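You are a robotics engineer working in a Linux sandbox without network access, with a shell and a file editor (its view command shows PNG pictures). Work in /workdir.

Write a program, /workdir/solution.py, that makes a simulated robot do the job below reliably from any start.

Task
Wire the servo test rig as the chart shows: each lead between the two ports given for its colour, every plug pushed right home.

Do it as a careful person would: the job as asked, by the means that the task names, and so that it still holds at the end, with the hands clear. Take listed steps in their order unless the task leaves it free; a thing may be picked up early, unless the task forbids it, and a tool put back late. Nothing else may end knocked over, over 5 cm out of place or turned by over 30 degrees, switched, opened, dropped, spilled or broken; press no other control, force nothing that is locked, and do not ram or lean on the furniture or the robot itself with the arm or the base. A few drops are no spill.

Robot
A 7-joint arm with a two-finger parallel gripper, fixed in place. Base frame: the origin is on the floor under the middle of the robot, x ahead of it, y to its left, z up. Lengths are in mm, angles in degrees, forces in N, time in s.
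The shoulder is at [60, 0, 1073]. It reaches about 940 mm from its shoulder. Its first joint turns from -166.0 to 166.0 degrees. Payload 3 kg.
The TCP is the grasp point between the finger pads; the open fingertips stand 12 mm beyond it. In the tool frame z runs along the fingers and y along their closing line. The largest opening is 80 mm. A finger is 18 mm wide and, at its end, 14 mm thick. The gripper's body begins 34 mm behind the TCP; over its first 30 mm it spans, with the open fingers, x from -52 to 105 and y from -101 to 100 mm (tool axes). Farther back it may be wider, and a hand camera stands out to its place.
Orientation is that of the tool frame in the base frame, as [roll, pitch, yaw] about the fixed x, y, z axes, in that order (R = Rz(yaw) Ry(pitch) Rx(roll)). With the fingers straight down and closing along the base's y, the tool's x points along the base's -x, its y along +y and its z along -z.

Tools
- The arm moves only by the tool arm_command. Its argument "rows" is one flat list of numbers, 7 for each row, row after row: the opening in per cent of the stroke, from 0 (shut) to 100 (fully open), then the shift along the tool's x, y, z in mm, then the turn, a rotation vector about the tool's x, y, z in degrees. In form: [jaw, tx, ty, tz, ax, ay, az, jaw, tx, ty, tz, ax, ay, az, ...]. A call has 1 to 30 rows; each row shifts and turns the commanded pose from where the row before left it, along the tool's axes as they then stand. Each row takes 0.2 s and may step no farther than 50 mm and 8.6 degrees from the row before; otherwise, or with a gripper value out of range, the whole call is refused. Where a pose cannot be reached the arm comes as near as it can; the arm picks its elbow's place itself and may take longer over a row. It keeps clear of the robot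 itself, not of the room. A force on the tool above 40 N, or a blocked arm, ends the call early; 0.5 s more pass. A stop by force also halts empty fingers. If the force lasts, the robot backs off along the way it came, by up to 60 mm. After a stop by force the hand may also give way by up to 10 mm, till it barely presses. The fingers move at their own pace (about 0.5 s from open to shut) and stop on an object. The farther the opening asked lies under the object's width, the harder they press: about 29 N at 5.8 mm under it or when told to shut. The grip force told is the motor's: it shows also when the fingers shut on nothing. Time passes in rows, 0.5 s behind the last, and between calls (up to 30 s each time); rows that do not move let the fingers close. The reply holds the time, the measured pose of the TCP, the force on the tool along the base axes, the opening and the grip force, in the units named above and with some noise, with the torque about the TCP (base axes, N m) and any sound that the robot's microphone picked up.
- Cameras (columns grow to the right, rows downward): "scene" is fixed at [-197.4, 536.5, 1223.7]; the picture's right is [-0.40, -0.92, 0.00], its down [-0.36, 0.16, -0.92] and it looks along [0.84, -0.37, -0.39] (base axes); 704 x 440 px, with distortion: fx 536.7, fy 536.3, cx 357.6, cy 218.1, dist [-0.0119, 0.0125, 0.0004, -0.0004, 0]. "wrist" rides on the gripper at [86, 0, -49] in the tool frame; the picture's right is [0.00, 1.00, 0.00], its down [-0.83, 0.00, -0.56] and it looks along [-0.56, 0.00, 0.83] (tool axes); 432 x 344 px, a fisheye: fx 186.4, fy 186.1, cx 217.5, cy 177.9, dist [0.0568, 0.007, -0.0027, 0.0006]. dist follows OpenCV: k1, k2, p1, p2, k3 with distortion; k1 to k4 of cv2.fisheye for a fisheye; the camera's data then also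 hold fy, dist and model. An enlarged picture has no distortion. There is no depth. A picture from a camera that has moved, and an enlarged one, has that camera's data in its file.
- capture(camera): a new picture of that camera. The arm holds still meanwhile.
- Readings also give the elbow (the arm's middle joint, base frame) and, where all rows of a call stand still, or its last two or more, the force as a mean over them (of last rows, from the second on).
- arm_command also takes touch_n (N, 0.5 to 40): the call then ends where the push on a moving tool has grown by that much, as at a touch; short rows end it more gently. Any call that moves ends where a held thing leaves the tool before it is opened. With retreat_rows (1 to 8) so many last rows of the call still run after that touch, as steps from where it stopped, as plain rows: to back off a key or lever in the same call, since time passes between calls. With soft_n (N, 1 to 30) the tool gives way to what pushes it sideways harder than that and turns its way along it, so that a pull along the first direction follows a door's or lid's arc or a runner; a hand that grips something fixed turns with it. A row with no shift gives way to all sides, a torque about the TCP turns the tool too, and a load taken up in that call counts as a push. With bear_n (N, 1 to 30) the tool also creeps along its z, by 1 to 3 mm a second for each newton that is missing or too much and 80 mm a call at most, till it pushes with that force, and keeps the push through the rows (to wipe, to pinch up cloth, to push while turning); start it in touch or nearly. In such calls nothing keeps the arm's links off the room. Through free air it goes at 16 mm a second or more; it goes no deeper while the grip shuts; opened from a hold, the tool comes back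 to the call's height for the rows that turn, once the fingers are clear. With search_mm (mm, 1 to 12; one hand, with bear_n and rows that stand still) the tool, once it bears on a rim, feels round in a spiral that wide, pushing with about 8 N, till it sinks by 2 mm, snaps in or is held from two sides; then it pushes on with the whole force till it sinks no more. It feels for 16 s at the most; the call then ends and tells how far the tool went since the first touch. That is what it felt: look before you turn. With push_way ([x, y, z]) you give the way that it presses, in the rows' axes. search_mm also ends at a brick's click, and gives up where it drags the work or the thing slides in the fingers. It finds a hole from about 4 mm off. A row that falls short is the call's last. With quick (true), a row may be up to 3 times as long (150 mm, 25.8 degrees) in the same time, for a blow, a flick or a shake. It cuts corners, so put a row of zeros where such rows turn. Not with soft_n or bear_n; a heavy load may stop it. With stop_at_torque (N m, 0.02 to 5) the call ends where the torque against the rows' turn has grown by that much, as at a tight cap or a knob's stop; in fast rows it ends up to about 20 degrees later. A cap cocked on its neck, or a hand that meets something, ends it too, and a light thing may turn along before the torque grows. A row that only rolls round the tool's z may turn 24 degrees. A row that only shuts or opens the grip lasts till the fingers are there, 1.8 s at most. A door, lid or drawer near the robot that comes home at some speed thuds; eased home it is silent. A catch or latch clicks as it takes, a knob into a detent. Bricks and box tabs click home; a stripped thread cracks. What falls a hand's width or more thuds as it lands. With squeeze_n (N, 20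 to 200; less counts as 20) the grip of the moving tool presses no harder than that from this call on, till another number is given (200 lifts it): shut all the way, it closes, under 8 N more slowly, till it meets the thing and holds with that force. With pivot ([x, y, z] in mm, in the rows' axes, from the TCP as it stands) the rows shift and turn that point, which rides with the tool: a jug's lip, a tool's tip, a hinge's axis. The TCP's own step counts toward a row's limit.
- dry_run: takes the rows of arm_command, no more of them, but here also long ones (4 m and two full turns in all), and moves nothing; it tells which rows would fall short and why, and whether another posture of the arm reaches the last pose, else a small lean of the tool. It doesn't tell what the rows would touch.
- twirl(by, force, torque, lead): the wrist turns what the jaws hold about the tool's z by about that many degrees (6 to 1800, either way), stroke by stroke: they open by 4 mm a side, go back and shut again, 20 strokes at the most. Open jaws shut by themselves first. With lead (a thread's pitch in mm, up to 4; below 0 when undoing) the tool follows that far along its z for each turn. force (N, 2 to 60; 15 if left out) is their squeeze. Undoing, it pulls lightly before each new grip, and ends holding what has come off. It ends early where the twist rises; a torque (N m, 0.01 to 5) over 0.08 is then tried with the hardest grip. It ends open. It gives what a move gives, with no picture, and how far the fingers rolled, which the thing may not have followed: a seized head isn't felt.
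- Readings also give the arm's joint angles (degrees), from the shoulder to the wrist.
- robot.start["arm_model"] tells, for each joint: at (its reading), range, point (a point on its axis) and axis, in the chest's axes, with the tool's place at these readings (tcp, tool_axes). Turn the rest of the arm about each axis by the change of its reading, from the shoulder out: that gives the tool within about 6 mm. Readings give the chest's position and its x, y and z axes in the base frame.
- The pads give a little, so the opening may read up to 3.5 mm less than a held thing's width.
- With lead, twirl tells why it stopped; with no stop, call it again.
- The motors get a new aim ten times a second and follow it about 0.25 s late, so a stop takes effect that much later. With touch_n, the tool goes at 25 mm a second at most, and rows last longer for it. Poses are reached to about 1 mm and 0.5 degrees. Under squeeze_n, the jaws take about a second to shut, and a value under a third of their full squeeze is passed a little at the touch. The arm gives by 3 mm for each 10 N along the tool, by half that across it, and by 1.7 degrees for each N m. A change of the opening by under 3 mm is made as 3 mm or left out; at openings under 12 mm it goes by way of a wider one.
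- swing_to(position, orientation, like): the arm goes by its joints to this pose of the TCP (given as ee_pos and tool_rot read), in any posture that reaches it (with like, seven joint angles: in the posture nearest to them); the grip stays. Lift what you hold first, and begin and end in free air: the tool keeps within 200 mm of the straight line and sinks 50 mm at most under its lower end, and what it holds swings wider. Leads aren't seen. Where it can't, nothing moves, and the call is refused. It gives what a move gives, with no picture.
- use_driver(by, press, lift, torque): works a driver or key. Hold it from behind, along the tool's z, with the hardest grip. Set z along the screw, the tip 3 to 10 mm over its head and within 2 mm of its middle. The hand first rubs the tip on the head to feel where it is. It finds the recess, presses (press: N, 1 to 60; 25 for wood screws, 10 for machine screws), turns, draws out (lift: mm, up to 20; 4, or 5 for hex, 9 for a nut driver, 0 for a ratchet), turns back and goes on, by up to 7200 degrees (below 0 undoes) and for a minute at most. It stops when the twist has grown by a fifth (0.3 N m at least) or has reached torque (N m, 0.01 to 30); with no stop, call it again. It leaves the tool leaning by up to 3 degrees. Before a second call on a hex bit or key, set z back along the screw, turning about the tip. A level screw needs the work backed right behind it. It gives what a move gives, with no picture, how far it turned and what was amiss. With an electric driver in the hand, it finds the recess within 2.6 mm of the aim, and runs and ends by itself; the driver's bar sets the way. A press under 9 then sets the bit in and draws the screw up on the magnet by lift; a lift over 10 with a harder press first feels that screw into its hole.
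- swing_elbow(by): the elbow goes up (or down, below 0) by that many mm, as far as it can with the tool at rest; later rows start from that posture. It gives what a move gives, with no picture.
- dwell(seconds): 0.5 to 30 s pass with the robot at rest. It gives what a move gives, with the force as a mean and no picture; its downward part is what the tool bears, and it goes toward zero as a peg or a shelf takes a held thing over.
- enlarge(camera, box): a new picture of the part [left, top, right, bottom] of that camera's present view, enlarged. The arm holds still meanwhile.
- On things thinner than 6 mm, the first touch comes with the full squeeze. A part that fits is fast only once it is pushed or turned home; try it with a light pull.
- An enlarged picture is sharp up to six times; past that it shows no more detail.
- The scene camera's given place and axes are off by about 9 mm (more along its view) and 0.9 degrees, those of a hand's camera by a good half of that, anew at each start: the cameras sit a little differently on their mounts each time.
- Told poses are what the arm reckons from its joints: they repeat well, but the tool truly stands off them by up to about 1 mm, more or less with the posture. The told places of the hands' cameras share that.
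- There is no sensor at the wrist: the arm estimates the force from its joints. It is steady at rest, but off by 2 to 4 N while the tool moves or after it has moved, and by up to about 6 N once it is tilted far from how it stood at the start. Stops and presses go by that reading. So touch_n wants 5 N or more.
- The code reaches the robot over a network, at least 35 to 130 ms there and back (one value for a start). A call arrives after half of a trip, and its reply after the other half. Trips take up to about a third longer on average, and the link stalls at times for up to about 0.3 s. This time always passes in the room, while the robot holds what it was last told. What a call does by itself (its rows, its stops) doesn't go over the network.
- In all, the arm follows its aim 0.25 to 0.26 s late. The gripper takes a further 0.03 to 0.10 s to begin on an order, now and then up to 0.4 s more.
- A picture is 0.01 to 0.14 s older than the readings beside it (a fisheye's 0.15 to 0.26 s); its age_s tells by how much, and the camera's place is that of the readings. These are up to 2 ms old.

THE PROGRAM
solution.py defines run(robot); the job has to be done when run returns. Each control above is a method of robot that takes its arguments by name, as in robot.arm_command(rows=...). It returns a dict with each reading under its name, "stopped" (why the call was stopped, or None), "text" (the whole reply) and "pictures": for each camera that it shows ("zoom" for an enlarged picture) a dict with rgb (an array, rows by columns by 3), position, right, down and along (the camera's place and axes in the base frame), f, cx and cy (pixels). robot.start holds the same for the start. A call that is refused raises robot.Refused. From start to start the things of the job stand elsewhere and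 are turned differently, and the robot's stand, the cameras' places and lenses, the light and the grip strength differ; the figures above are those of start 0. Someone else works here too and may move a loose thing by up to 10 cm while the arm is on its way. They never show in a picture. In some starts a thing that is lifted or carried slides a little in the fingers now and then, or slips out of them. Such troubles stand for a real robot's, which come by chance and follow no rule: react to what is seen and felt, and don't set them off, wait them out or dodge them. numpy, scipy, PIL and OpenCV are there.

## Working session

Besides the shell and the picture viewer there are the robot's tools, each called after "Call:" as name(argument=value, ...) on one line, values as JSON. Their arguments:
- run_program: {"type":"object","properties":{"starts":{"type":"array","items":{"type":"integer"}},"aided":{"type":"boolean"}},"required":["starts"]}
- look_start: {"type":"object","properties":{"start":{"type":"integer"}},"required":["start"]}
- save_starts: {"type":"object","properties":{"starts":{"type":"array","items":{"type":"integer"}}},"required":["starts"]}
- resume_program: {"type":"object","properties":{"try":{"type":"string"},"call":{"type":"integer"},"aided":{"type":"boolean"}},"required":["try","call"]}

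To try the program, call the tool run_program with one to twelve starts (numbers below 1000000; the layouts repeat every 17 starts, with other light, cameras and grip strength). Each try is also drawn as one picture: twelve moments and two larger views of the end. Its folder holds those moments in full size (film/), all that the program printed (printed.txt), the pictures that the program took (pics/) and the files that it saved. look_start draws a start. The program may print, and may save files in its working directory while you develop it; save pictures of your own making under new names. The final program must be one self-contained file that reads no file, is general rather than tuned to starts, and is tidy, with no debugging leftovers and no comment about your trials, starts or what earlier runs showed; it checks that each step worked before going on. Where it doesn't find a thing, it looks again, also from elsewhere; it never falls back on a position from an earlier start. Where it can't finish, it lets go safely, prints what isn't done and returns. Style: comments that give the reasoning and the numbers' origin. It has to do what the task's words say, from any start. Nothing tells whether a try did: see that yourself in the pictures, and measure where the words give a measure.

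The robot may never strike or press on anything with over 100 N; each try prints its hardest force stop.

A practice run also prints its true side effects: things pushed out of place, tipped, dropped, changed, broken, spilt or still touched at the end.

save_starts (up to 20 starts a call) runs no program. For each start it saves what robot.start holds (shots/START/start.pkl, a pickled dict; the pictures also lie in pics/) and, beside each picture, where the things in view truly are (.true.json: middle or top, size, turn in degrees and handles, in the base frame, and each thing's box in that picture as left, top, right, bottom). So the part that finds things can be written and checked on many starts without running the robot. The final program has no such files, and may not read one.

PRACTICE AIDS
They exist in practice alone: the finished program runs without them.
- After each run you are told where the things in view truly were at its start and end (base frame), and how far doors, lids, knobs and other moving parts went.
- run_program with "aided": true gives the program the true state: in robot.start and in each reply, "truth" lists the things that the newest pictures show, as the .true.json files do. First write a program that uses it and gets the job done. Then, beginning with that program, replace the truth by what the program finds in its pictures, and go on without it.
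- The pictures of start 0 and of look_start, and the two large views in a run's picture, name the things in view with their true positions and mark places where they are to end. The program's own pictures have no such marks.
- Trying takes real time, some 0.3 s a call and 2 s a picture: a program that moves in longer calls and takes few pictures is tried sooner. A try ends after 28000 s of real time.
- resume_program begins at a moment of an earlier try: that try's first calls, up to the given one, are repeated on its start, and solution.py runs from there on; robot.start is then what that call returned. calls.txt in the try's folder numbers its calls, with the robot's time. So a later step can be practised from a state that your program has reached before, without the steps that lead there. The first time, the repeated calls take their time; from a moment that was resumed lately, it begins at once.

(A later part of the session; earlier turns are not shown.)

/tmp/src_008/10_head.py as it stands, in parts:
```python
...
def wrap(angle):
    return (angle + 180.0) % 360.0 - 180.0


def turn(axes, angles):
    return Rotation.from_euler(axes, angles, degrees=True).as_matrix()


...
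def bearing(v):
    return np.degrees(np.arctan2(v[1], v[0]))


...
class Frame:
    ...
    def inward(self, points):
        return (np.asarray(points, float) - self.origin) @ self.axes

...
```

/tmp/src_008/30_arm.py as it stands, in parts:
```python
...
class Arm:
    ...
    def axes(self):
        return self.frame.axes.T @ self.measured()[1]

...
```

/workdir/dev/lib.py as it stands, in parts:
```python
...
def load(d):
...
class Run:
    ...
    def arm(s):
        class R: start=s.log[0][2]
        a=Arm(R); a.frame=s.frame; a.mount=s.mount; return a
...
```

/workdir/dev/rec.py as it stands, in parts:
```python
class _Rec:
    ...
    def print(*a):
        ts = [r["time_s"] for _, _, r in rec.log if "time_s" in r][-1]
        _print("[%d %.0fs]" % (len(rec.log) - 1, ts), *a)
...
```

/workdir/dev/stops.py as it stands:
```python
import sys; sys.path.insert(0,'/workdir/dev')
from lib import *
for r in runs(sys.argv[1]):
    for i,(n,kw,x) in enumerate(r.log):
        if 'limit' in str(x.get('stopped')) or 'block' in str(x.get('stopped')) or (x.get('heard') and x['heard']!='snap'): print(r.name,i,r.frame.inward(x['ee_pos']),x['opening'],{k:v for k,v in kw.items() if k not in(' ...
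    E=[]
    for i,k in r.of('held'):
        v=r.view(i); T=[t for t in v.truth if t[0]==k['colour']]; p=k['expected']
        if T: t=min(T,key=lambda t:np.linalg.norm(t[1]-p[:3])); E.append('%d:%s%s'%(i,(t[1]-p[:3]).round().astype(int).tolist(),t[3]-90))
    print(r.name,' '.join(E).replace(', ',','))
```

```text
truly, at the start (base frame, mm): green test lead middle [460.0, 113.0, 742.0]; green test plug middle [554.0, 207.0, 746.0], turned -55.0 degrees; green test plug middle [580.0, 170.0, 746.0], turned -55.0 degrees; red test lead middle [346.0, 4.0, 743.0]; red test plug middle [478.0, 28.0, 746.0], turned -88.0 degrees; red test plug middle [470.0, -13.0, 746.0], turned -85.0 degrees; yellow test lead middle [387.0, -60.0, 743.0]; yellow test plug middle [519.0, -68.0, 746.0], turned -99.0 degrees; yellow test plug middle [511.0, -113.0, 746.0], turned -106.0 degrees; black test lead middle [437.0, -146.0, 742.0]; black test plug middle [565.0, -172.0, 746.0], turned -112.0 degrees; black test plug middle [548.0, -215.0, 746.0], turned -112.0 degrees; white test lead middle [341.0, -294.0, 742.0]; white test plug middle [460.0, -234.0, 746.0], turned -73.0 degrees; white test plug middle [473.0, -278.0, 746.0], turned -73.0 degrees; blue test lead middle [434.0, -332.0, 742.0]
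truly, at the end (base frame, mm): green test lead middle [489.0, -303.0, 758.0]; green test plug middle [610.0, -335.0, 783.0], turned -90.0 degrees; green test plug middle [610.0, -261.0, 783.0], turned -90.0 degrees; red test lead middle [487.0, 34.0, 760.0]; red test plug middle [610.0, 93.0, 783.0], turned 141.0 degrees; red test plug middle [610.0, 4.0, 783.0], turned -90.0 degrees; yellow test lead middle [492.0, -301.0, 762.0]; yellow test plug middle [610.0, -193.0, 783.0], turned -90.0 degrees; yellow test plug middle [610.0, -407.0, 783.0], turned -90.0 degrees; black test lead middle [505.0, -1.0, 767.0]; black test plug middle [610.0, 131.0, 783.0], turned -90.0 degrees; black test plug middle [610.0, -139.0, 783.0], turned -90.0 degrees; white test lead middle [483.0, -74.0, 758.0]; white test plug middle [610.0, -34.0, 783.0], turned -90.0 degrees; white test plug middle [610.0, -105.0, 783.0], turned -90.0 degrees; blue test lead middle [490.0, -307.0, 757.0]
.................................................................................................................................................................................................................................................................................................................................................................................................................................................................................................................................................................................................................................................................................................................................................................................................................................................................................................................................................................................................................................................................................................................................................................................................................................................................................................................................................................................................................................................................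..................................................................................................................................................................................................................................................................................................................................................................................................................................................................................................................................................................................................................................................................................................................................................................................................................................................................................................................................................................................................................................................................................................................................

start 11: the program ran to its end; ended at 1078 s after 502 calls; force stops 0; side effects: none; picture: runs/009_start11/film.png
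truly, at the start (base frame, mm): green test lead middle [303.0, -210.0, 742.0]; green test plug middle [395.0, -305.0, 746.0], turned -146.0 degrees; green test plug middle [359.0, -330.0, 746.0], turned -144.0 degrees; red test lead middle [208.0, -297.0, 742.0]; red test plug middle [330.0, -330.0, 746.0], turned -124.0 degrees; red test plug middle [302.0, -400.0, 746.0], turned -127.0 degrees; yellow test lead middle [267.0, -374.0, 743.0]; yellow test plug middle [368.0, -458.0, 746.0], turned -140.0 degrees; yellow test plug middle [337.0, -489.0, 746.0], turned -140.0 degrees; black test lead middle [78.0, -536.0, 742.0]; black test plug middle [199.0, -585.0, 746.0], turned -122.0 degrees; black test plug middle [175.0, -624.0, 746.0], turned -122.0 degrees; white test lead middle [-24.0, -544.0, 742.0]; white test plug middle [76.0, -632.0, 746.0], turned -141.0 degrees; white test plug middle [40.0, -661.0, 746.0], turned -141.0 degrees; blue test lead middle [-17.0, -688.0, 742.0]
truly, at the end (base frame, mm): green test lead middle [56.0, -635.0, 762.0]; green test plug middle [124.0, -739.0, 783.0], turned -135.0 degrees; green test plug middle [176.0, -687.0, 783.0], turned -134.0 degrees; red test lead middle [308.0, -390.0, 760.0]; red test plug middle [364.0, -500.0, 783.0], turned -135.0 degrees; red test plug middle [427.0, -437.0, 783.0], turned -135.0 degrees; yellow test lead middle [65.0, -632.0, 760.0]; yellow test plug middle [224.0, -639.0, 783.0], turned -135.0 degrees; yellow test plug middle [73.0, -790.0, 783.0], turned -135.0 degrees; black test lead middle [286.0, -437.0, 760.0]; black test plug middle [263.0, -601.0, 783.0], turned 45.0 degrees; black test plug middle [454.0, -410.0, 783.0], turned -135.0 degrees; white test lead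 middle [226.0, -466.0, 757.0]; white test plug middle [287.0, -577.0, 783.0], turned -135.0 degrees; white test plug middle [337.0, -526.0, 783.0], turned -134.0 degrees; blue test lead middle [66.0, -627.0, 756.0]
........................................................................................................................................................................................................................................................................................................................................................................................................................................................................................................................................................................................................................................................................................................................................................................................................................................................................................................................................................................................................................................................................................................................................................................................................................................................................................................................................................................................................................................................................................................................................................................................................................................................................................................................................................................................................................................................................................................................................................................................................................................................................................................................................................................................................................................................................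...........................................................................................................................................................................................................................................................................................................................

start 12: the program ran to its end; ended at 1300 s after 612 calls; force stops 3, the hardest at 56 N; side effects: none; picture: runs/009_start12/film.png
truly, at the start (base frame, mm): green test lead middle [339.0, 423.0, 742.0]; green test plug middle [435.0, 515.0, 746.0], turned -56.0 degrees; green test plug middle [461.0, 476.0, 746.0], turned -56.0 degrees; red test lead middle [503.0, 293.0, 742.0]; red test plug middle [565.0, 407.0, 746.0], turned -39.0 degrees; red test plug middle [601.0, 379.0, 746.0], turned -39.0 degrees; yellow test lead middle [503.0, 192.0, 742.0]; yellow test plug middle [589.0, 294.0, 746.0], turned -50.0 degrees; yellow test plug middle [618.0, 258.0, 746.0], turned -50.0 degrees; black test lead middle [605.0, 112.0, 743.0]; black test plug middle [680.0, 224.0, 746.0], turned -43.0 degrees; black test plug middle [707.0, 185.0, 746.0], turned -41.0 degrees; white test lead middle [610.0, 47.0, 743.0]; white test plug middle [718.0, 116.0, 746.0], turned -68.0 degrees; white test plug middle [743.0, 81.0, 746.0], turned -66.0 degrees; blue test lead middle [714.0, 38.0, 742.0]
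truly, at the end (base frame, mm): green test lead middle [735.0, 97.0, 763.0]; green test plug middle [845.0, 159.0, 783.0], turned -46.0 degrees; green test plug middle [793.0, 212.0, 783.0], turned -45.0 degrees; red test lead middle [491.0, 340.0, 757.0]; red test plug middle [543.0, 462.0, 783.0], turned -45.0 degrees; red test plug middle [606.0, 399.0, 783.0], turned -45.0 degrees; yellow test lead middle [730.0, 113.0, 760.0]; yellow test plug middle [745.0, 259.0, 783.0], turned -45.0 degrees; yellow test plug middle [896.0, 108.0, 783.0], turned -44.0 degrees; black test lead middle [558.0, 338.0, 790.0]; black test plug middle [707.0, 298.0, 783.0], turned -58.0 degrees; black test plug middle [516.0, 489.0, 783.0], turned 147.0 degrees; white test lead middle [563.0, 263.0, 756.0]; white test plug middle [632.0, 372.0, 783.0], turned -45.0 degrees; white test plug middle [683.0, 322.0, 783.0], turned -45.0 degrees; blue test lead middle [725.0, 110.0, 773.0]
......................................................................................................................................................................................................................................................................................................................................................................................................................................................................................................................................................................................................................................................................................................................................................................................................................................................................................................................................................................................................................................................................................................................................................................................................................................................................................................................................................................................................................................................................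.............................................................................................................................................................................................................................................................................................................................................................................................................................................................................................................................................................................................................................................................................................................................................................................................................................................................................................................................................................................................................................................................................................................................

start 13: the program ran to its end; ended at 1105 s after 459 calls; force stops 0; side effects: none; picture: runs/009_start13/film.png
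truly, at the start (base frame, mm): green test lead middle [330.0, 161.0, 742.0]; green test plug middle [456.0, 117.0, 746.0], turned -119.0 degrees; green test plug middle [434.0, 77.0, 746.0], turned -119.0 degrees; red test lead middle [409.0, 33.0, 744.0]; red test plug middle [536.0, 72.0, 746.0], turned -79.0 degrees; red test plug middle [533.0, 46.0, 746.0], turned -76.0 degrees; yellow test lead middle [452.0, -7.0, 742.0]; yellow test plug middle [584.0, 1.0, 746.0], turned -97.0 degrees; yellow test plug middle [580.0, -43.0, 746.0], turned -94.0 degrees; black test lead middle [380.0, -241.0, 743.0]; black test plug middle [502.0, -185.0, 746.0], turned -73.0 degrees; black test plug middle [506.0, -229.0, 746.0], turned -74.0 degrees; white test lead middle [432.0, -301.0, 744.0]; white test plug middle [563.0, -286.0, 746.0], turned -91.0 degrees; white test plug middle [564.0, -332.0, 746.0], turned -93.0 degrees; blue test lead middle [331.0, -437.0, 742.0]
truly, at the end (base frame, mm): green test lead middle [483.0, -294.0, 760.0]; green test plug middle [611.0, -261.0, 783.0], turned -90.0 degrees; green test plug middle [611.0, -335.0, 783.0], turned -90.0 degrees; red test lead middle [487.0, 37.0, 759.0]; red test plug middle [610.0, 93.0, 783.0], turned -90.0 degrees; red test plug middle [610.0, 4.0, 783.0], turned -90.0 degrees; yellow test lead middle [493.0, -299.0, 758.0]; yellow test plug middle [610.0, -193.0, 783.0], turned -90.0 degrees; yellow test plug middle [611.0, -407.0, 783.0], turned -90.0 degrees; black test lead middle [510.0, -5.0, 759.0]; black test plug middle [611.0, -139.0, 783.0], turned 90.0 degrees; black test plug middle [610.0, 131.0, 783.0], turned -90.0 degrees; white test lead middle [491.0, -79.0, 761.0]; white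 test plug middle [610.0, -34.0, 783.0], turned 90.0 degrees; white test plug middle [610.0, -105.0, 783.0], turned 90.0 degrees; blue test lead middle [488.0, -302.0, 763.0]
.................................................................................................................................................................................................................................................................................................................................................................................................................................................................................................................................................................................................................................................................................................................................................................................................................................................................................................................................................................................................................................................................................................................................................................................................................................................................................................................................................................................................................................................................................................................................................................................................................................................................................................................................................................................................................................................................................................................................................................................................................................................................................................................................................................................................................................................................................................................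..................................................................................................................................................................................................................................................................................

start 14: the program ran to its end; ended at 902 s after 377 calls; force stops 0; side effects: none; picture: runs/009_start14/film.png
truly, at the start (base frame, mm): green test lead middle [267.0, 391.0, 744.0]; green test plug middle [297.0, 521.0, 746.0], turned -21.0 degrees; green test plug middle [337.0, 504.0, 746.0], turned -23.0 degrees; red test lead middle [280.0, 370.0, 743.0]; red test plug middle [385.0, 445.0, 746.0], turned -65.0 degrees; red test plug middle [402.0, 415.0, 746.0], turned -58.0 degrees; yellow test lead middle [452.0, 320.0, 742.0]; yellow test plug middle [511.0, 440.0, 746.0], turned -36.0 degrees; yellow test plug middle [548.0, 413.0, 746.0], turned -36.0 degrees; black test lead middle [466.0, 230.0, 742.0]; black test plug middle [558.0, 323.0, 746.0], turned -55.0 degrees; black test plug middle [584.0, 285.0, 746.0], turned -55.0 degrees; white test lead middle [575.0, 204.0, 742.0]; white test plug middle [679.0, 287.0, 746.0], turned -61.0 degrees; white test plug middle [701.0, 247.0, 746.0], turned -61.0 degrees; blue test lead middle [664.0, 91.0, 742.0]
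truly, at the end (base frame, mm): green test lead middle [618.0, 206.0, 761.0]; green test plug middle [687.0, 318.0, 783.0], turned -45.0 degrees; green test plug middle [739.0, 265.0, 783.0], turned -45.0 degrees; red test lead middle [384.0, 445.0, 759.0]; red test plug middle [437.0, 568.0, 783.0], turned -45.0 degrees; red test plug middle [500.0, 505.0, 783.0], turned -45.0 degrees; yellow test lead middle [632.0, 206.0, 759.0]; yellow test plug middle [639.0, 366.0, 783.0], turned -45.0 degrees; yellow test plug middle [790.0, 215.0, 783.0], turned -45.0 degrees; black test lead middle [429.0, 431.0, 778.0]; black test plug middle [601.0, 404.0, 783.0], turned -45.0 degrees; black test plug middle [410.0, 595.0, 783.0], turned 135.0 degrees; white test lead middle [459.0, 368.0, 756.0]; white test plug middle [526.0, 478.0, 783.0], turned -45.0 degrees; white test plug middle [577.0, 428.0, 783.0], turned -45.0 degrees; blue test lead middle [637.0, 213.0, 761.0]
.....................................................................................................................................................................................................................................................................................................................................................................................................................................................................................................................................................................................................................................................................................................................................................................................................................................................................................................................................................................................................................................................................................................................................................................................................................................................................................................................................................................................................................................................................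..............................................................................................................................................................................................................................................................................................................................................................................................................................................................................................................................................................................................................................................................................................................................................................................................................................................................................................................................................................................................................................................................................................................................

start 15: the program ran to its end; ended at 1204 s after 544 calls; force stops 1, the hardest at 47 N; side effects: none; picture: runs/009_start15/film.png
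truly, at the start (base frame, mm): green test lead middle [239.0, 517.0, 742.0]; green test plug middle [330.0, 614.0, 746.0], turned -53.0 degrees; green test plug middle [358.0, 578.0, 746.0], turned -53.0 degrees; red test lead middle [367.0, 356.0, 744.0]; red test plug middle [357.0, 486.0, 746.0], turned -6.0 degrees; red test plug middle [403.0, 481.0, 746.0], turned -6.0 degrees; yellow test lead middle [392.0, 325.0, 744.0]; yellow test plug middle [470.0, 435.0, 746.0], turned -43.0 degrees; yellow test plug middle [501.0, 401.0, 746.0], turned -45.0 degrees; black test lead middle [480.0, 282.0, 742.0]; black test plug middle [560.0, 385.0, 746.0], turned -48.0 degrees; black test plug middle [591.0, 351.0, 746.0], turned -48.0 degrees; white test lead middle [505.0, 219.0, 742.0]; white test plug middle [602.0, 310.0, 746.0], turned -57.0 degrees; white test plug middle [628.0, 271.0, 746.0], turned -57.0 degrees; blue test lead middle [594.0, 72.0, 742.0]
truly, at the end (base frame, mm): green test lead middle [591.0, 235.0, 756.0]; green test plug middle [652.0, 353.0, 783.0], turned -45.0 degrees; green test plug middle [704.0, 301.0, 783.0], turned -45.0 degrees; red test lead middle [399.0, 462.0, 775.0]; red test plug middle [401.0, 604.0, 783.0], turned -45.0 degrees; red test plug middle [464.0, 540.0, 783.0], turned -45.0 degrees; yellow test lead middle [592.0, 281.0, 779.0]; yellow test plug middle [603.0, 401.0, 783.0], turned -46.0 degrees; yellow test plug middle [755.0, 250.0, 783.0], turned -45.0 degrees; black test lead middle [408.0, 462.0, 757.0]; black test plug middle [374.0, 630.0, 783.0], turned -45.0 degrees; black test plug middle [565.0, 440.0, 783.0], turned -45.0 degrees; white test lead middle [433.0, 401.0, 756.0]; white test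 plug middle [541.0, 463.0, 783.0], turned -45.0 degrees; white test plug middle [491.0, 514.0, 783.0], turned -45.0 degrees; blue test lead middle [592.0, 241.0, 759.0]
......................................................................................................................................................................................................................................................................................................................................................................................................................................................................................................................................................................................................................................................................................................................................................................................................................................................................................................................................................................................................................................................................................................................................................................................................................................................................................................................................................................................................................................................................................................................................................................................................................................................................................................................................................................................................................................................................................................................................................................................................................................................................................................................................................................................................................................................................................................................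.............................................................................................................................................................................................................................................................................
```

```bash
cd /workdir; python dev/brief.py 009
```

```text
## 009_start1 3118s yel whi gre red blu bla che red bla che red bla che tes DONE
104 white [3] |110 -10 -25 [-78 83 16 37 20] c4.3 |11.0 |e-6.6 |s[-18.7 -5.5 -1.8] NOSNAP |laid [-220 90 70 0 15]!
157 white [3]
288 red [1, 2] |300 -17 45 [-67 138 19 -33 20] c15.5 sweep back 14 NOTFINAL |0.0!
310 red [1, 2] |316 -1 45 [-44 122 19 -12 20] c19.1 sweep back 14 |down [3.3 12.7 7] [-1.7 6.5 4.4] TOUCH |caught [-1.6 3.5 -0.5]! |caught [-3.3 2.5 -0.6]! |caught [-0.6 -1.4 0.9]!
362 red [1, 2] |368 -1 45 [-44 122 19 -12 20] c24.0 sweep back 24 |down [3.2 12.1 7.3] [-1.3 9.6 4] TOUCH |caught [-3 3.7 1.3]! |caught [-0.7 1.7 -2.1]! |caught [-0.8 -1.1 -0.3]!
414 red [1, 2] |420 9 45 [-39 113 19 -12 20] c24.8 sweep NOTFINAL |caught [-2.7 6.4 -0.1]! |caught [-1.6 2.7 -1.2]! |caught [-1 -0.6 1.2]!
465 red [1, 2] |471 16 45 [-34 107 19 -12 20] c26.7 sweep back 22 NOTFINAL |caught [-3.5 4.9 1.7]! |caught [-1.1 3.8 -2.2]! |caught [-1.4 0.1 0.9]!
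516 red [1, 2] |522 -1 45 [-44 122 19 -12 20] c29.0 sweep |down [2.7 12.4 7] [-2 8.8 3.8] TOUCH |caught [-1.7 5.7 -0.2]! |caught [-1.5 2.1 -2.3]! |caught [-2.3 -0.1 1.2]!
562 red [1, 2] |568 9 45 [-39 113 19 -13 20] c29.8 sweep NOTFINAL |caught [-3.4 5.7 0.2]! |caught [-0.9 2.2 -1.4]! |caught [-1.4 -1.6 0.1]!
692 black [0] |698 -4 0 [-210 174 14 73 0] c0.0 |11.2 |e-8.3 |b[-23.8 -2.2 0.8] NOSNAP |s[-22.8 -3.1 1.7] NOSNAP |laid [-205 200 70 -0 -1.3]!
718 black [0] |724 -4 0 [-204 205 14 8 0] c0.0 |11.2 |e-4.5 |b[-20.2 -1.9 0.5] NOSNAP |s[-19.9 -2.9 1.4] NOSNAP |laid [-205 200 70 0 -0.4]!
744 black [0] |750 -7 0 [-209 202 15 3 5] c0.2 |11.2 |e9.1 |s[-6 2 -1.4] NOSNAP |laid [-205 200 70 0 4.4]!
769 black [0] |775 -1 0 [-198 203 15 2 -7] c0.3 |11.2 |carry failed [-64.2 267.8 78.4] [-2.1 1.2 0.8] 11.2! |laid [-190 269 200 -0 -7.3]! |caught [-0.8 1.3 -0.1]! |caught [-1.7 1.1 0.1]! |caught [-1.3 -0.8 0.5]!
794 black [0] |800 -4 0 [-212 283 14 14 0] c0.0 |11.2 |e-5.1 |b[-21.3 -2.9 0.3] NOSNAP |s[-20.4 -3.5 0.7] NOSNAP |laid [-205 200 70 -0 -0.5]!
820 black [0] |826 -1 0 [-204 201 15 -3 5] c0.2 |11.2 |e5.2 |b[-9.8 1.8 0.1] NOSNAP |s[-9 1.5 0.2] NOSNAP |laid [-205 200 70 0 4.2]!
844 check |OUT 0 None |OUT 1 None |OUT 2 None |OUT 3 3.0 |REPLUG 5! |regrip 11.2! |pulled True [-78.4 -1.1 50] [0.1 1 2.5] 11.2! |l5 [-190 220] |e-1.1 |s[-1.2 1.7 0.7]
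893 red [1, 2] |905 2 45 [-43 121 19 -12 20] c34.1 sweep back 26 |911 -4 25 [-61 161 16 -24 15] c4.7 |3.3! |laid [-185 255 70 0 15]!
931 red [1, 2] |937 2 -45 [-145 238 18 -70 10] c4.3 |943 -10 -45 [-155 256 14 -40 0] c3.5 |949 -4 0 [-203 256 16 -182 0] c5.5 sweep |22.9! |laid [-195 310 70 0 0]!
971 red [1, 2] |977 -4 -45 [-178 302 15 -50 5] c3.2 |983 -10 -25 [-200 315 16 -10 20] c2.5 |989 -4 0 [-264 298 14 -171 0] c5.1 sweep |11.0 |l1 [-130 140] |e-5.5 |s[15.4 1.7 4.4] NOSNAP sank |b[15.6 1.6 4.6] NOSNAP |OUT 1 None
1016 red [1, 2] |1022 -4 12 [-110 143 14 -92 0] c0.9 |caught [-1.1 2.2 1.9]! |caught [0.1 0.9 0.4]! |caught [-0.8 0.1 0.9]!
1035 red [1, 2] |1041 2 12 [-112 138 15 -92 5] c1.3 |caught [-1.2 -0.1 0.6]! |caught [-2.1 1.6 0.5]! |caught [-0.5 1.3 1.2]!
1054 red [1, 2] |1060 -4 0 [-110 145 15 -104 10] c1.4 |caught [-1.1 1.3 0.3]! |caught [-1.6 0.9 1.2]! |caught [-2.2 0.5 0.7]!
1073 red [1, 2] |1079 -1 25 [-111 140 14 -79 0] c1.9 |1085 -4 0 [-54 193 17 -18 10] c0.4 |15.4! |laid [-190 125 70 -0 15]!
1099 black [0] |1105 2 0 [-306 228 24 164 20] c0.4 |11.0 |e-15.3 |b[-31.1 -2 1.7] NOSNAP |s[-30.6 -2.7 1.5] NOSNAP |laid [-170 235 70 -0 -1.1]!
1125 black [0] |1131 -4 0 [-175 251 14 -9 0] c0.0 |11.2 |e-2.3 |b[-18 -2 1.4] NOSNAP |s[-17.6 -3 1.2] NOSNAP |laid [-170 235 70 -0 0.4]!
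1151 black [0] |1157 -4 0 [-173 237 14 -13 0] c0.0 |11.2 |e-2.5 |b[-18.5 -1.9 0.4] NOSNAP |s[-18 -3.3 1] NOSNAP |laid [-170 235 70 0 -0.1]!
1177 black [0] |1183 2 0 [-166 236 14 -8 0] c0.4 |11.2 |e-9.6 |b[-25.4 -2 1.3] NOSNAP |s[-25 -3.1 2.2] NOSNAP |laid [-170 235 70 -0 0.2]!
1203 black [0] |1215 -4 0 [-179 237 14 -9 0] c0.0 |11.2 |e-0.5 |b[-17.5 -1.3 0.3] NOSNAP |s[-17.3 -3.7 -4.7] NOSNAP |laid [-170 235 70 -0 0.9]!
1235 black [0] |1241 -4 12 [-172 236 14 1 0] c0.9 |11.2 |e-2.3 |b[-18.2 -1.5 0.3] NOSNAP |s[-18 -2.6 1.4] NOSNAP |laid [-170 235 70 -0 0.4]!
1261 black [0] |1267 -4 -12 [-172 237 14 -22 0] c0.9 |11.2 |e-4.9 |b[-20.2 -2.1 1.2] NOSNAP |s[-19.9 -3.1 1] NOSNAP |laid [-170 235 70 0 -0.2]!
1285 check |OUT 0 None |OUT 1 None |OUT 2 None |OUT 3 3.0 |REPLUG 5! |regrip 11.2! |pulled True [-79.1 -0.9 49.9] [-1.3 0.1 1.9] 11.2! |l5 [-140 280] |e9.0 |b[-0.5 1.7 -0.2]
1430 test |REPLUG 1! |regrip 11.2! |pulled True [-78.3 231.8 50.6] [0 1.1 2.9] 11.2! |e10.1 |b[-0 0.8 0.1]
## 009_start11 1078s bla whi blu yel gre red che tes DONE
98 white [4] |104 -4 0 [-144 3 16 -84 15] c1.6 |caught [0.5 0.8 -0.1]! |caught [-0.1 1.5 -1.4]! |caught [0.1 -1.1 -0.9]!
135 white [4] |147 9 25 [-78 16 22 152 -20] c21.0 back 23 NOTFINAL |caught [0.2 2.2 -2.7]! |caught [-0.6 0.8 -1.5]! |caught [0.1 2.1 0.3]!
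172 white [4]
204 white [4] |216 2 0 [-143 -4 16 -83 15] c2.6 |11.2 |e-1.8 |s[-10.7 -1.7 2.9] NOSNAP sank |b[-8.1 -2.1 1.9] NOSNAP |OUT 4 8.5 |regrip 11.2! |b[-5.7 0.6 -0.3] NOSNAP |s[-0.3 0.4 1.3]
334 yellow [6] |340 -4 0 [-172 -49 14 62 0] c0.0 |11.2 |e4.6 |s[-6.5 1.4 0.9] NOSNAP sank |b[-0.9 0.8 -0.7]
487 test |REPLUG 1! |regrip 11.2! |pulled True [-77.9 231.5 49.9] [1.8 -0.6 0.6] 11.2! |e9.7 |b[-0.3 0.6 -0.6]
## 009_start12 1300s red blu yel whi gre bla che blu che tes DONE
174 white [3, 4] |180 2 0 [-133 -136 14 -23 0] c3.8 sweep back 29 |186 -4 0 [-147 -177 14 -22 0] c5.8 sweep back 31 |11.0 |hoist failed [-169.1 -120.4 130.4] [6.9 -2.1 -4.2] 11.0 TOUCH! |drawn [-191.3 -120.1 61.9] 11.0 TOUCH! |caught [6.9 -0.7 -1.1]! |caught [6.6 -0.6 0.3]!
326 black [0, 5] |332 -42 -45 [-81 -45 16 29 20] c11.5 NOTFINAL |350 -42 -45 [-81 -45 16 29 20] c11.5 NOTFINAL
363 black [0, 5] |369 -17 -45 [-73 -21 19 31 20] c11.8 NOTFINAL |10.6 |laid [-210 -0 70 -0 15]!
436 black [0] |442 -4 0 [-186 238 15 89 0] c0.0 |15.2! |laid [-265 120 70 0 0.4]!
475 check |OUT 7 None |REPLUG 10! |caught [1 0.1 0.6]! |caught [1.2 -0.6 0.3]! |caught [0.8 -0.5 -1]!
520 blue [7] |532 -4 0 [-187 -109 14 78 0] c2.2 sweep back 41 |down [0.1 0.2 10.2] [0.8 0.6 2.4] TOUCH
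547 blue [7] |553 -1 45 [-191 -104 14 126 0] c3.4 |11.2 |e5.5 |s[-10.7 0.5 -0.3] NOSNAP sank |b[-5.8 -0.3 -1.2]
597 test |REPLUG 1! |regrip 11.2! |pulled True [-79.5 230.4 48.8] [2.7 -0 1.6] 11.0! |e8.6 |b[-1.3 -0.2 -0.8]
## 009_start13 1105s yel whi bla gre red blu che tes DONE
72 white [3, 4] |78 -17 0 [-50 -162 18 15 15] c8.1 NOTFINAL |84 -4 0 [-62 -195 14 -5 0] c0.0 |11.3 |l3 [-140 20] |e-0.6 |s[-11.7 -0.6 -3.4] NOSNAP sank |b[-11.3 -0.6 -3.8] NOSNAP |OUT 3 None
105 white [3, 4] |111 -4 12 [-95 39 16 -57 20] c1.4 |11.3 |l3 [-160 -10] |laid [-180 75 70 -0 15]!
132 white [3, 4] |138 -4 0 [-205 -25 17 -68 15] c0.0 |11.3 |l4 [-130 110] |e-2.0 |s[-6 -3.3 2.9] NOSNAP sank |b[-1.1 -3.3 1.9]
312 red [1, 2] |318 -10 25 [-104 175 19 44 20] c4.2 |324 16 12 [-74 212 15 20 -7] c7.2 NOTFINAL |10.8 |l2 [-140 240] |e7.0 |b[-2 2.5 -0.4]
444 test |REPLUG 1! |regrip 11.3! |pulled True [-78.5 231.6 51] [1.1 1.7 1.4] 11.3! |e9.7 |b[-0.3 -0.4 0.1]
## 009_start14 902s blu yel whi gre red bla che tes DONE
291 black [0, 5] |297 -4 0 [-107 -28 15 -10 5] c0.0 |11.2 |l5 [-140 300] |e1.3 |s[-5.1 -0.4 1.5] NOSNAP sank |b[1.1 -0.7 0.4]
362 test |REPLUG 1! |regrip 11.1! |pulled True [-79.1 230.9 50] [2.3 -0.1 -0.1] 11.1! |e9.5 |b[-0.7 -0.4 0.6]
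## 009_start15 1204s whi gre red bla blu yel che bla che tes DONE
308 yellow [6] |314 -4 0 [-132 137 29 91 -7] c11.0 back 41 |0.0!
340 yellow [6] |346 -7 0 [-130 132 25 92 0] c11.3 back 35 |10.7 |carry failed [-116.8 20.6 88.5] [2.3 6 0] 10.7 TOUCH! |laid [-132 19.2 108 36.8 4.4] TOUCH!
376 yellow [6] |382 -4 0 [-126 27 16 27 0] c0.8 back 10 |down [1.1 0.5 8] [-1 -0.1 4.7] TOUCH
389 yellow [6] |395 -7 0 [-132 42 16 35 0] c2.0 back 29 |down [1.5 0.8 6.9] [0.9 2.1 3.1] TOUCH
441 check |OUT 5 None |REPLUG 0! |regrip 11.2! |pulled True [-78.1 269 50.3] [1.6 0.6 -0.2] 11.1! |l5 [-140 280] |e9.5 |b[0.9 -0.1 0.8]
529 test |REPLUG 1! |regrip 11.1! |pulled True [-78.1 231.8 50.6] [2.3 0.9 0.3] 11.1! |e9.9 |b[-0.5 -0.1 0.4]
## 009_start4 1630s gre red bla whi blu yel che yel bla che tes DONE
288 yellow [6, 11] |294 -10 0 [-104 161 16 -6 20] c2.7 sweep back 48 |300 -4 0 [-127 74 16 -37 20] c2.5 sweep back 41 |down [0.8 -0.6 8.4] [1.9 0.6 2.8] TOUCH
315 yellow [6, 11] |321 -42 0 [-153 96 14 -35 0] c8.3 back 58 NOTFINAL |327 -7 0 [-101 160 16 -6 20] c2.5 sweep back 45 |339 16 0 [-108 65 16 -35 15] c9.6 sweep back 20 NOTFINAL |11.1 |hoist failed [-154.8 167.9 141.1] [6.6 0.9 -5.8] 11.1 TOUCH! |drawn [-178.2 168.1 62.3] 11.1 TOUCH!
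357 yellow [6, 11] |363 -7 0 [-165 169 16 -5 20] c2.5 sweep back 45 |369 -7 0 [-165 105 16 -14 20] c2.6 sweep back 43 |11.1 |LIFT False 11.1 [6.2 -0.8 -1] |caught [7.8 -0.1 -4]! |caught [8.8 0.4 -2]!
397 yellow [6, 11] |403 -10 -12 [-166 166 16 -23 20] c3.6 sweep |409 -7 0 [-167 105 16 -12 20] c3.1 sweep back 43 |down [-0 0.6 9.8] [-0.4 0.4 2.1] TOUCH
428 yellow [6, 11] |434 -4 0 [-161 164 19 -10 20] c3.1 sweep back 18 |440 16 0 [-138 110 14 -8 0] c6.8 NOTFINAL |11.1 |LIFT False 11.1 [7.4 -0.6 -0.8] |caught [7.4 0.1 -1.3]! |caught [12 -0.8 -3.3]! |caught [6.4 -0.2 -1.4]!
496 yellow [11] |502 -4 0 [-320 -138 14 137 0] c5.0 NOTFINAL |11.1 |laid [-215 -75 70 -0 -0.1]!
520 check |OUT 0 None |OUT 11 None |REPLUG 6! |regrip 11.1! |pulled True [-77.8 -55.1 50.1] [1.1 -1.3 0.4] 11.1! |l6 [-140 -270] |e10.7 |b[0.4 -0.6 -0.7] |REPLUG 5! |regrip 11.1! |pulled True [-79 -0.4 50.2] [0.6 0 -0.5] 11.1! |l5 [-140 300] |e6.2 |s[-4.8 -0.9 0.1] NOSNAP |laid [-190 -35 70 0 0]!
693 test |REPLUG 1! |regrip 11.1! |pulled True [-80.4 230.7 49.7] [1.7 -1.6 0.1] 11.1! |e7.9 |b[-2 -0.7 0.2]
## 009_start6 1033s red whi gre bla blu yel che tes DONE
122 white [4] |128 -4 0 [-181 -3 15 -109 5] c1.7 |11.3 |e2.3 |s[-5.8 0.1 2] NOSNAP sank |b[2.2 0.1 0.3]
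317 yellow [6, 11] |323 16 25 [-106 0 14 -42 0] c9.0 NOTFINAL |329 16 -12 [-137 -8 16 -103 -7] c7.3 NOTFINAL |341 16 25 [-107 -0 14 -42 0] c9.0 NOTFINAL |11.4 |laid [-225 80 70 0 -11.7]!
434 test |REPLUG 1! |regrip 11.3! |pulled True [-79.3 231.7 50.2] [-1.7 -1 2.5] 11.3! |e8.6 |b[-0.5 1.2 -0.2]
## 009_start7 1303s gre red whi yel bla blu che whi che tes DONE
48 green [9] |54 -4 0 [-189 -178 14 -11 0] c0.1 |down [-0.2 0.1 4.4] [-0.7 0.3 -0.2] TOUCH
135 white [3, 4] |141 -4 0 [-50 -49 16 -3 15] c0.3 |11.4 |l3 [-220 -40] |e7.8 |b[-3.7 -0.4 -1.4] NOSNAP |s[1 -0.1 0.2]
162 white [4] |168 -7 0 [-260 -58 15 -50 5] c1.0 |18.2! |e-3.9 |s[-19.8 4.3 0.3] NOSNAP |laid [-255 -15 70 0 -0.9]!
193 white [4]
225 white [4]
257 white [4]
359 black [5] |365 -4 0 [-168 20 14 -66 0] c0.0 |14.2! |e6.7 |s[-0.3 -0.5 0.5]
425 check |OUT 4 None |REPLUG 3! |regrip 11.4! |pulled True [-79 103.6 49.6] [0.2 1.4 -0.1] 11.4! |l3 [-140 20] |e8.9 |b[1.4 -0.5 -1.1]
470 white [4] |476 -4 0 [-132 147 14 32 0] c1.0 back 19 |down [1.2 0.8 4.6] [-1.6 2.2 2.5] TOUCH
483 white [4] |489 2 0 [-127 151 14 27 0] c1.4 back 18 |down [1 0.1 4.3] [0.2 0.5 3.3] TOUCH
496 white [4] |502 2 12 [-126 152 14 37 0] c1.5 back 18 |down [1.1 0.4 4.1] [0 0.6 1.6] TOUCH
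588 test |REPLUG 1! |regrip 11.4! |pulled True [-78.5 231.2 50.5] [1.7 0.8 -1.5] 11.4! |e9.9 |b[0.5 -0.2 -0.6]
## 009_start8 989s red whi gre bla blu yel che tes DONE
159 green [9] |165 -4 45 [-89 -201 16 -24 15] c3.4 |11.1 |e7.1 |s[-8.4 -0.4 -0.7] NOSNAP |laid [-190 -195 70 0 14.1]!
397 test |REPLUG 1! |caught [-2.6 0.2 -0.4]! |caught [-0.8 1.3 -1.5]! |caught [-3 -1.7 -1.8]!
## 009_start9 1011s red whi blu gre bla yel che tes DONE
72 white [3, 4] |78 -4 0 [-156 -142 16 17 0] c0.8 |11.2 |l4 [-240 130] |e1.6 |s[-3.6 0.4 0.6] NOSNAP sank |b[3.2 0.5 -1.4]
303 yellow [6, 11] |309 -10 12 [-94 68 16 -38 20] c2.9 back 11 |315 -4 0 [-117 29 15 -52 -7] c2.1 sweep |down [0.2 0.7 10.2] [-0.2 -1.3 -0.4] TOUCH
334 yellow [6, 11] |340 -10 12 [-94 67 16 -38 20] c3.3 back 8 |346 -7 0 [-116 40 16 -48 20] c2.6 sweep back 44 |11.2 |l11 [-140 -60] |e-0.5 |s[-6.4 -2.9 3.1] NOSNAP sank |b[2.2 -3 0.9]
412 test |REPLUG 1! |regrip 11.2! |pulled True [-79.2 231.2 50.2] [0.8 -0.4 0.4] 11.2! |e9.0 |b[-0.7 0.6 -0.3]
```

```bash
cd /workdir && python dev/stops.py 009 | grep -v "\]-\?[0-9]* [0-9]*:\[" | cut -c1-200; python - <<'E'
import pickle,glob,re,collections
known={'time_s','ee_pos','tool_rot','force','torque','opening','finger_force','joint angles','elbow','chest position','chest axes','text','pictures','truth','stopped','mean force',"joints allow a turn about the tool's z of",'heard'}
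for d in sorted(glob.glob('/workdir/runs/009_*')):
    log=pickle.load(open(d+'/log.pkl','rb')); C=collections.defaultdict(list)
    for i,(n,kw,r) in enumerate(log[1:],1):
        if n!='arm_command': continue
        for l in r['text'].split('\n'):
            if l.split(':')[0] in known or l.startswith('stopped in row'): continue
            C[re.sub(r'-?\d+\.?\d*','#',l)[:230]].append(i)
    for k,v in C.items():
        if 'since the first touch' not in k: print(d[-8:],k,len(v),v[:12])
E
```

```text
009/1 874 [-78.4  -1.1  50. ] 11.2 {'touch_n': 30.0} None pop
009/1 1315 [-79.1  -0.9  49.9] 11.2 {'touch_n': 30.0} None pop
009/1 1436 [-78.3 231.8  50.6] 11.2 {'touch_n': 30.0} None pop
009/11 493 [-77.9 231.5  49.9] 11.2 {'touch_n': 30.0} None pop
009/12 217 [-172.9  -87.3  123.7] 79.6 {} stopped in row 3: the force on the tool passed its limit at 56 N (the readings a thud
009/12 219 [-163.3  -86.5  137.9] 79.4 {} stopped in row 3: the force on the tool passed its limit at 46 N (the readings a None
009/12 221 [-156.3  -75.4  138.8] 79.0 {} stopped in row 3: the force on the tool passed its limit at 46 N (the readings a None
009/12 223 [-183.4 -244.4  262.7] 80.0 {} None pop
009/12 603 [-79.5 230.4  48.8] 11.0 {'touch_n': 30.0} None pop
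009/13 450 [-78.5 231.6  51. ] 11.3 {'touch_n': 30.0} None pop
009/14 368 [-79.1 230.9  50. ] 11.1 {'touch_n': 30.0} None pop
009/15 375 [-124.3   16.8  109.6] 37.8 {} stopped in row 3: the force on the tool passed its limit at 47 N (the readings a None
009/15 381 [-126.    22.7  104.4] 47.5 {} None pop
009/15 471 [-78.1 269.   50.3] 11.1 {'touch_n': 30.0} None pop
009/15 535 [-78.1 231.8  50.6] 11.1 {'touch_n': 30.0} None pop
009/4 464 [-166.8  110.3   69.5] 30.6 {} stopped in row 4: the force on the tool passed its limit at 41 N (the readings a pop
009/4 550 [-77.8 -55.1  50.1] 11.1 {'touch_n': 30.0} None pop
009/4 569 [-79.   -0.4  50.2] 11.1 {'touch_n': 30.0} None pop
009/4 699 [-80.4 230.7  49.7] 11.1 {'touch_n': 30.0} None pop
009/6 440 [-79.3 231.7  50.2] 11.3 {'touch_n': 30.0} None pop
009/7 147 [-96.1 -47.5 539. ] 11.4 {'touch_n': 10.0} None thud
009/7 172 [-260.   -58.1   15.5] 18.2 {} stopped in row 1: the force on the tool passed its limit at 40 N (the readings a None
009/7 369 [-169.6   20.6   14.8] 14.2 {} stopped in row 1: the force on the tool passed its limit at 40 N (the readings a None
009/7 455 [-79.  103.6  49.6] 11.4 {'touch_n': 30.0} None pop
009/7 594 [-78.5 231.2  50.5] 11.4 {'touch_n': 30.0} None pop
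009/9 418 [-79.2 231.2  50.2] 11.2 {'touch_n': 30.0} None pop
9_start1 out of reach, approached as far as the arm can: row # (row #: joint #, # at its end (# is at the shoulder); short by # mm and # degrees) 28 [706, 707, 732, 733, 759, 781, 808, 809, 834, 835, 1024, 1043]
9_start1 out of reach, approached as far as the arm can: row #, #, #, #, #, #, #, #, #, # (row #: joint #, # at its end (# is at the shoulder); short by # mm and # degrees) 9 [708, 734, 810, 1115, 1141, 1167, 1193, 1251, 1277]
9_start1 out of reach, approached as far as the arm can: row #, #, #, #, #, # (row #: joint #, # at its end (# is at the shoulder); short by # mm and # degrees) 1 [836]
9_start1 out of reach, approached as far as the arm can: row # (row #: joint # at its end (# is at the shoulder); short by # mm and # degrees) 5 [845, 906, 938, 1080, 1286]
9_start1 out of reach, approached as far as the arm can: row # (row #: the arm would meet the robot's body; short by # mm and # degrees) 1 [994]
9_start1 out of reach, approached as far as the arm can: row #, #, #, #, #, #, # (row #: joint #, # at its end (# is at the shoulder); short by # mm and # degrees) 1 [1225]
_start11 out of reach, approached as far as the arm can: row # (row #: joint # at its end (# is at the shoulder); short by # mm and # degrees) 4 [115, 119, 171, 177]
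_start11 out of reach, approached as far as the arm can: row # (row #: joint #, # at its end (# is at the shoulder); short by # mm and # degrees) 13 [123, 134, 136, 138, 140, 142, 144, 146, 150, 160, 179, 181]
_start12 out of reach, approached as far as the arm can: row # (row #: the arm is stretched; short by # mm and # degrees) 5 [167, 498, 502, 503, 596]
_start12 stops so far: #, the hardest at # N 262 [217, 219, 221, 223, 225, 227, 229, 231, 232, 233, 234, 235]
_start13 out of reach, approached as far as the arm can: row # (row #: the arm would meet the robot's body; short by # mm and # degrees) 4 [183, 185, 187, 189]
_start15 stops so far: #, the hardest at # N 110 [375, 377, 379, 381, 383, 384, 385, 386, 387, 388, 390, 392]
9_start4 stops so far: #, the hardest at # N 167 [464, 466, 468, 470, 472, 474, 476, 477, 478, 479, 480, 481]
9_start4 out of reach, approached as far as the arm can: row # (row #: the arm is stretched; short by # mm and # degrees) 3 [543, 617, 692]
9_start7 stops so far: #, the hardest at # N 275 [172, 173, 174, 176, 177, 178, 179, 180, 182, 183, 184, 185]
9_start8 out of reach, approached as far as the arm can: row # (row #: joint #, # at its end (# is at the shoulder); short by # mm and # degrees) 4 [374, 376, 398, 400]
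```

```bash
cd /workdir && cat > dev/joints.py <<'E'
import sys,re; sys.path.insert(0,'/workdir/dev')
from lib import *
np.set_printoptions(precision=0)
for arg in sys.argv[1:]:
    d,ids=arg.split(':'); r=Run(d); print(d,'shoulder',r.arm().shoulder,'yaw',round(r.frame.yaw))
    for i in eval(ids):
        while 'ee_pos' not in r.log[i][2]: i-=1
        x=r.log[i][2]; ax=r.frame.axes.T@turn('xyz',x['tool_rot'])
        print(i,r.frame.inward(x['ee_pos']).round().astype(int),'h%.0f t%.0f'%(wrap(bearing(ax[:,1])-90),np.degrees(np.arctan2(-ax[2,0],-ax[2,2]))),np.round(x['joint angles']).astype(int),'elbow z %.0f'%(x['elbow'][2]-1073),*re.findall(r'\(row \d+: (.*?)(?:\(1 is at the shoulder\))?; short by (.*?)\)',x['text']))
E
python dev/joints.py "009_start1:[0,16,100,200,300,400,500,600,650,690,700,706,708,845,994,1024,1330,1400]" "009_start11:[0,16,60,97,105,115,123,134,150,200,230]" "009_start8:[16,200,360,374,398]" "009_start12:[167,498]" "009_start13:[183]"; python -c "
import pickle,pprint; pprint.pprint(pickle.load(open('/workdir/shots/0/start.pkl','rb'))['arm_model'],width=200,compact=True)"
```

```text
009_start1 shoulder [-631.  196.  332.] yaw 45
0 [-147  242  280] h-45 t0 [ 50  -7   0 134   0  52  50] elbow z 324
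16 [-187 -243  265] h0 t-12 [ 25  23 -26  98   2  70 -46] elbow z 260
100 [-39  34  92] h0 t9 [ 40  29 -10 119  17  24 -28] elbow z 236
200 [-197  145  101] h0 t-0 [ 58   9 -19 149   8  22 -12] elbow z 301
299 [-70 124 101] h-0 t-0 [ 60  26 -22 124  17  34 -19] elbow z 252
400 [-39 143  40] h-13 t20 [ 62  37 -15 123  54   3 -34] elbow z 204
500 [-70 140 101] h-0 t0 [ 80  31 -40 123  33  37 -28] elbow z 239
600 [-50 132  40] h-12 t20 [ 73  39 -26 122  72   9 -48] elbow z 197
650 [-208 -221  101] h-100 t0 [ 133  -40 -131  115  -44   45   84] elbow z 206
689 [-34  -1  99] h-0 t0 [ 153  -56 -118  105  -60   58   16] elbow z 142
700 [-210  174   37] h72 t-0 [ 145  -50 -116  143  -80   44  -23] elbow z 177
706 [-44 268  52] h0 t-1 [164 -99 -94 110 -98  90  49] elbow z -53 ('joint 1, 2 at its end ', '4.0 mm and 0.0 degrees')
708 [-41 266  53] h-0 t-1 [164 -98 -94 110 -98  90  49] elbow z -52 ('joint 1, 2 at its end ', '0.0 mm and 0.0 degrees')
845 [-39 267  99] h-0 t-0 [164 -94 -91 111 -94  91  50] elbow z -25 ('joint 1 at its end ', '4.0 mm and 0.0 degrees')
994 [-358  260  106] h-0 t0 [106 -23 -65 174 -54  26  48] elbow z 305 ("the arm would meet the robot's body", '33.0 mm and 0.0 degrees')
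1024 [-111  143   78] h-91 t-0 [ 164  -36 -128  129  -50   38  119] elbow z 224 ('joint 1, 7 at its end ', '9.0 mm and 0.0 degrees')
1329 [-187 -244  263] h0 t-12 [125 -59 -96  93 -61  95 -10] elbow z 154
1399 [-59 269  51] h0 t0 [ 92  41 -39 118  43  36 -21] elbow z 198
009_start11 shoulder [-579.  281.  334.] yaw -45
0 [-216  166  350] h45 t-0 [-60 -30  -3 146  -2  65 -61] elbow z 314
16 [-186  243  264] h0 t-12 [-68 -15  17 143   3  63  -8] elbow z 326
59 [-59  -1  49] h-0 t1 [-87  34  13 117 -14  28 -19] elbow z 215
97 [-187   30  264] h0 t-12 [-88  -4  12 132  -6  62 -28] elbow z 320
105 [ 11 244 116] h-0 t-0 [-67  27  18 118 -13  37   5] elbow z 247
115 [-362  140  102] h-0 t0 [-136  -56   88  174   83   56  -83] elbow z 182 ('joint 4 at its end ', '10.0 mm and 0.0 degrees')
123 [-110   72  101] h-46 t8 [-164  -99   93  133  102   86  -26] elbow z -52 ('joint 1, 2 at its end ', '16.0 mm and 8.0 degrees')
134 [-118   77   60] h-38 t6 [-164  -99   98  133  106   85  -34] elbow z -59 ('joint 1, 2 at its end ', '19.0 mm and 7.0 degrees')
150 [ 10 207 115] h-0 t0 [-164  -99   87  112   97   96  -50] elbow z -43 ('joint 1, 2 at its end ', '38.0 mm and 0.0 degrees')
199 [-255    1  264] h0 t-12 [-164  -45   75  137   36   71  -69] elbow z 238
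230 [-143   -4   40] h-83 t15 [-93  28  11 132 -61  18 102] elbow z 240
009_start8 shoulder [-629.   96.  333.] yaw 45
16 [-186  243  265] h-0 t-12 [ 75  -3 -13 130   3  64  16] elbow z 320
200 [ -18 -197   50] h-0 t1 [ 50  52 -36  95  41  46 -49] elbow z 140
359 [-175 -226  101] h0 t-0 [ 120  -64 -106  120  -73   64    8] elbow z 119
374 [-32 161 100] h-0 t0 [164 -98 -88 110 -98  94  49] elbow z -44 ('joint 1, 2 at its end ', '30.0 mm and 0.0 degrees')
398 [-36 164 100] h0 t-0 [164 -98 -89 111 -98  94  49] elbow z -45 ('joint 1, 2 at its end ', '29.0 mm and 0.0 degrees')
009_start12 shoulder [-679.  246.  332.] yaw 45
167 [ -38 -269   98] h0 t6 [  4  78   4  27   0  71 -40] elbow z -15 ('the arm is stretched', '4.0 mm and 6.0 degrees')
498 [ -36 -241  100] h-0 t0 [  2  77  19  30 -20  75 -33] elbow z -2 ('the arm is stretched', '27.0 mm and 0.0 degrees')
009_start13 shoulder [-561.  137.  334.] yaw 0
183 [-309  257  112] h-0 t0 [ 73 -25 -65 174 -54  28  61] elbow z 302 ("the arm would meet the robot's body", '10.0 mm and 0.0 degrees')
{'at': [-6.41, -23.34, -16.92, 143.74, -7.74, 58.93, -18.01],
 'axis': [[0.0, 0.0, 1.0], [0.1117, 0.9937, 0.0], [-0.3936, 0.0442, 0.9182], [0.3724, 0.9209, 0.1153], [0.8145, -0.2647, -0.5162], [0.3091, 0.951, -0.0001], [-0.0002, 0.0, -1.0]],
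 'point': [[60.0, 0.0, 0.0], [60.0, 0.0, 0.0], [-64.4, 14.0, 290.2], [4.9, -18.0, 321.4], [354.4, -143.2, 193.2], [354.4, -143.2, 193.2], [438.1, -170.4, 86.2]],
 'range': [[-164.0, 164.0], [-99.0, 99.0], [-164.0, 164.0], [6.0, 174.0], [-164.0, 164.0], [-33.0, 179.0], [-209.0, 119.0]],
 'slides': [False, False, False, False, False, False, False],
 'tcp': [438.1, -170.4, -13.8],
 'tool_axes': [[-1.0, 0.0, 0.0002], [0.0, 1.0, 0.0], [-0.0002, 0.0, -1.0]]}
```

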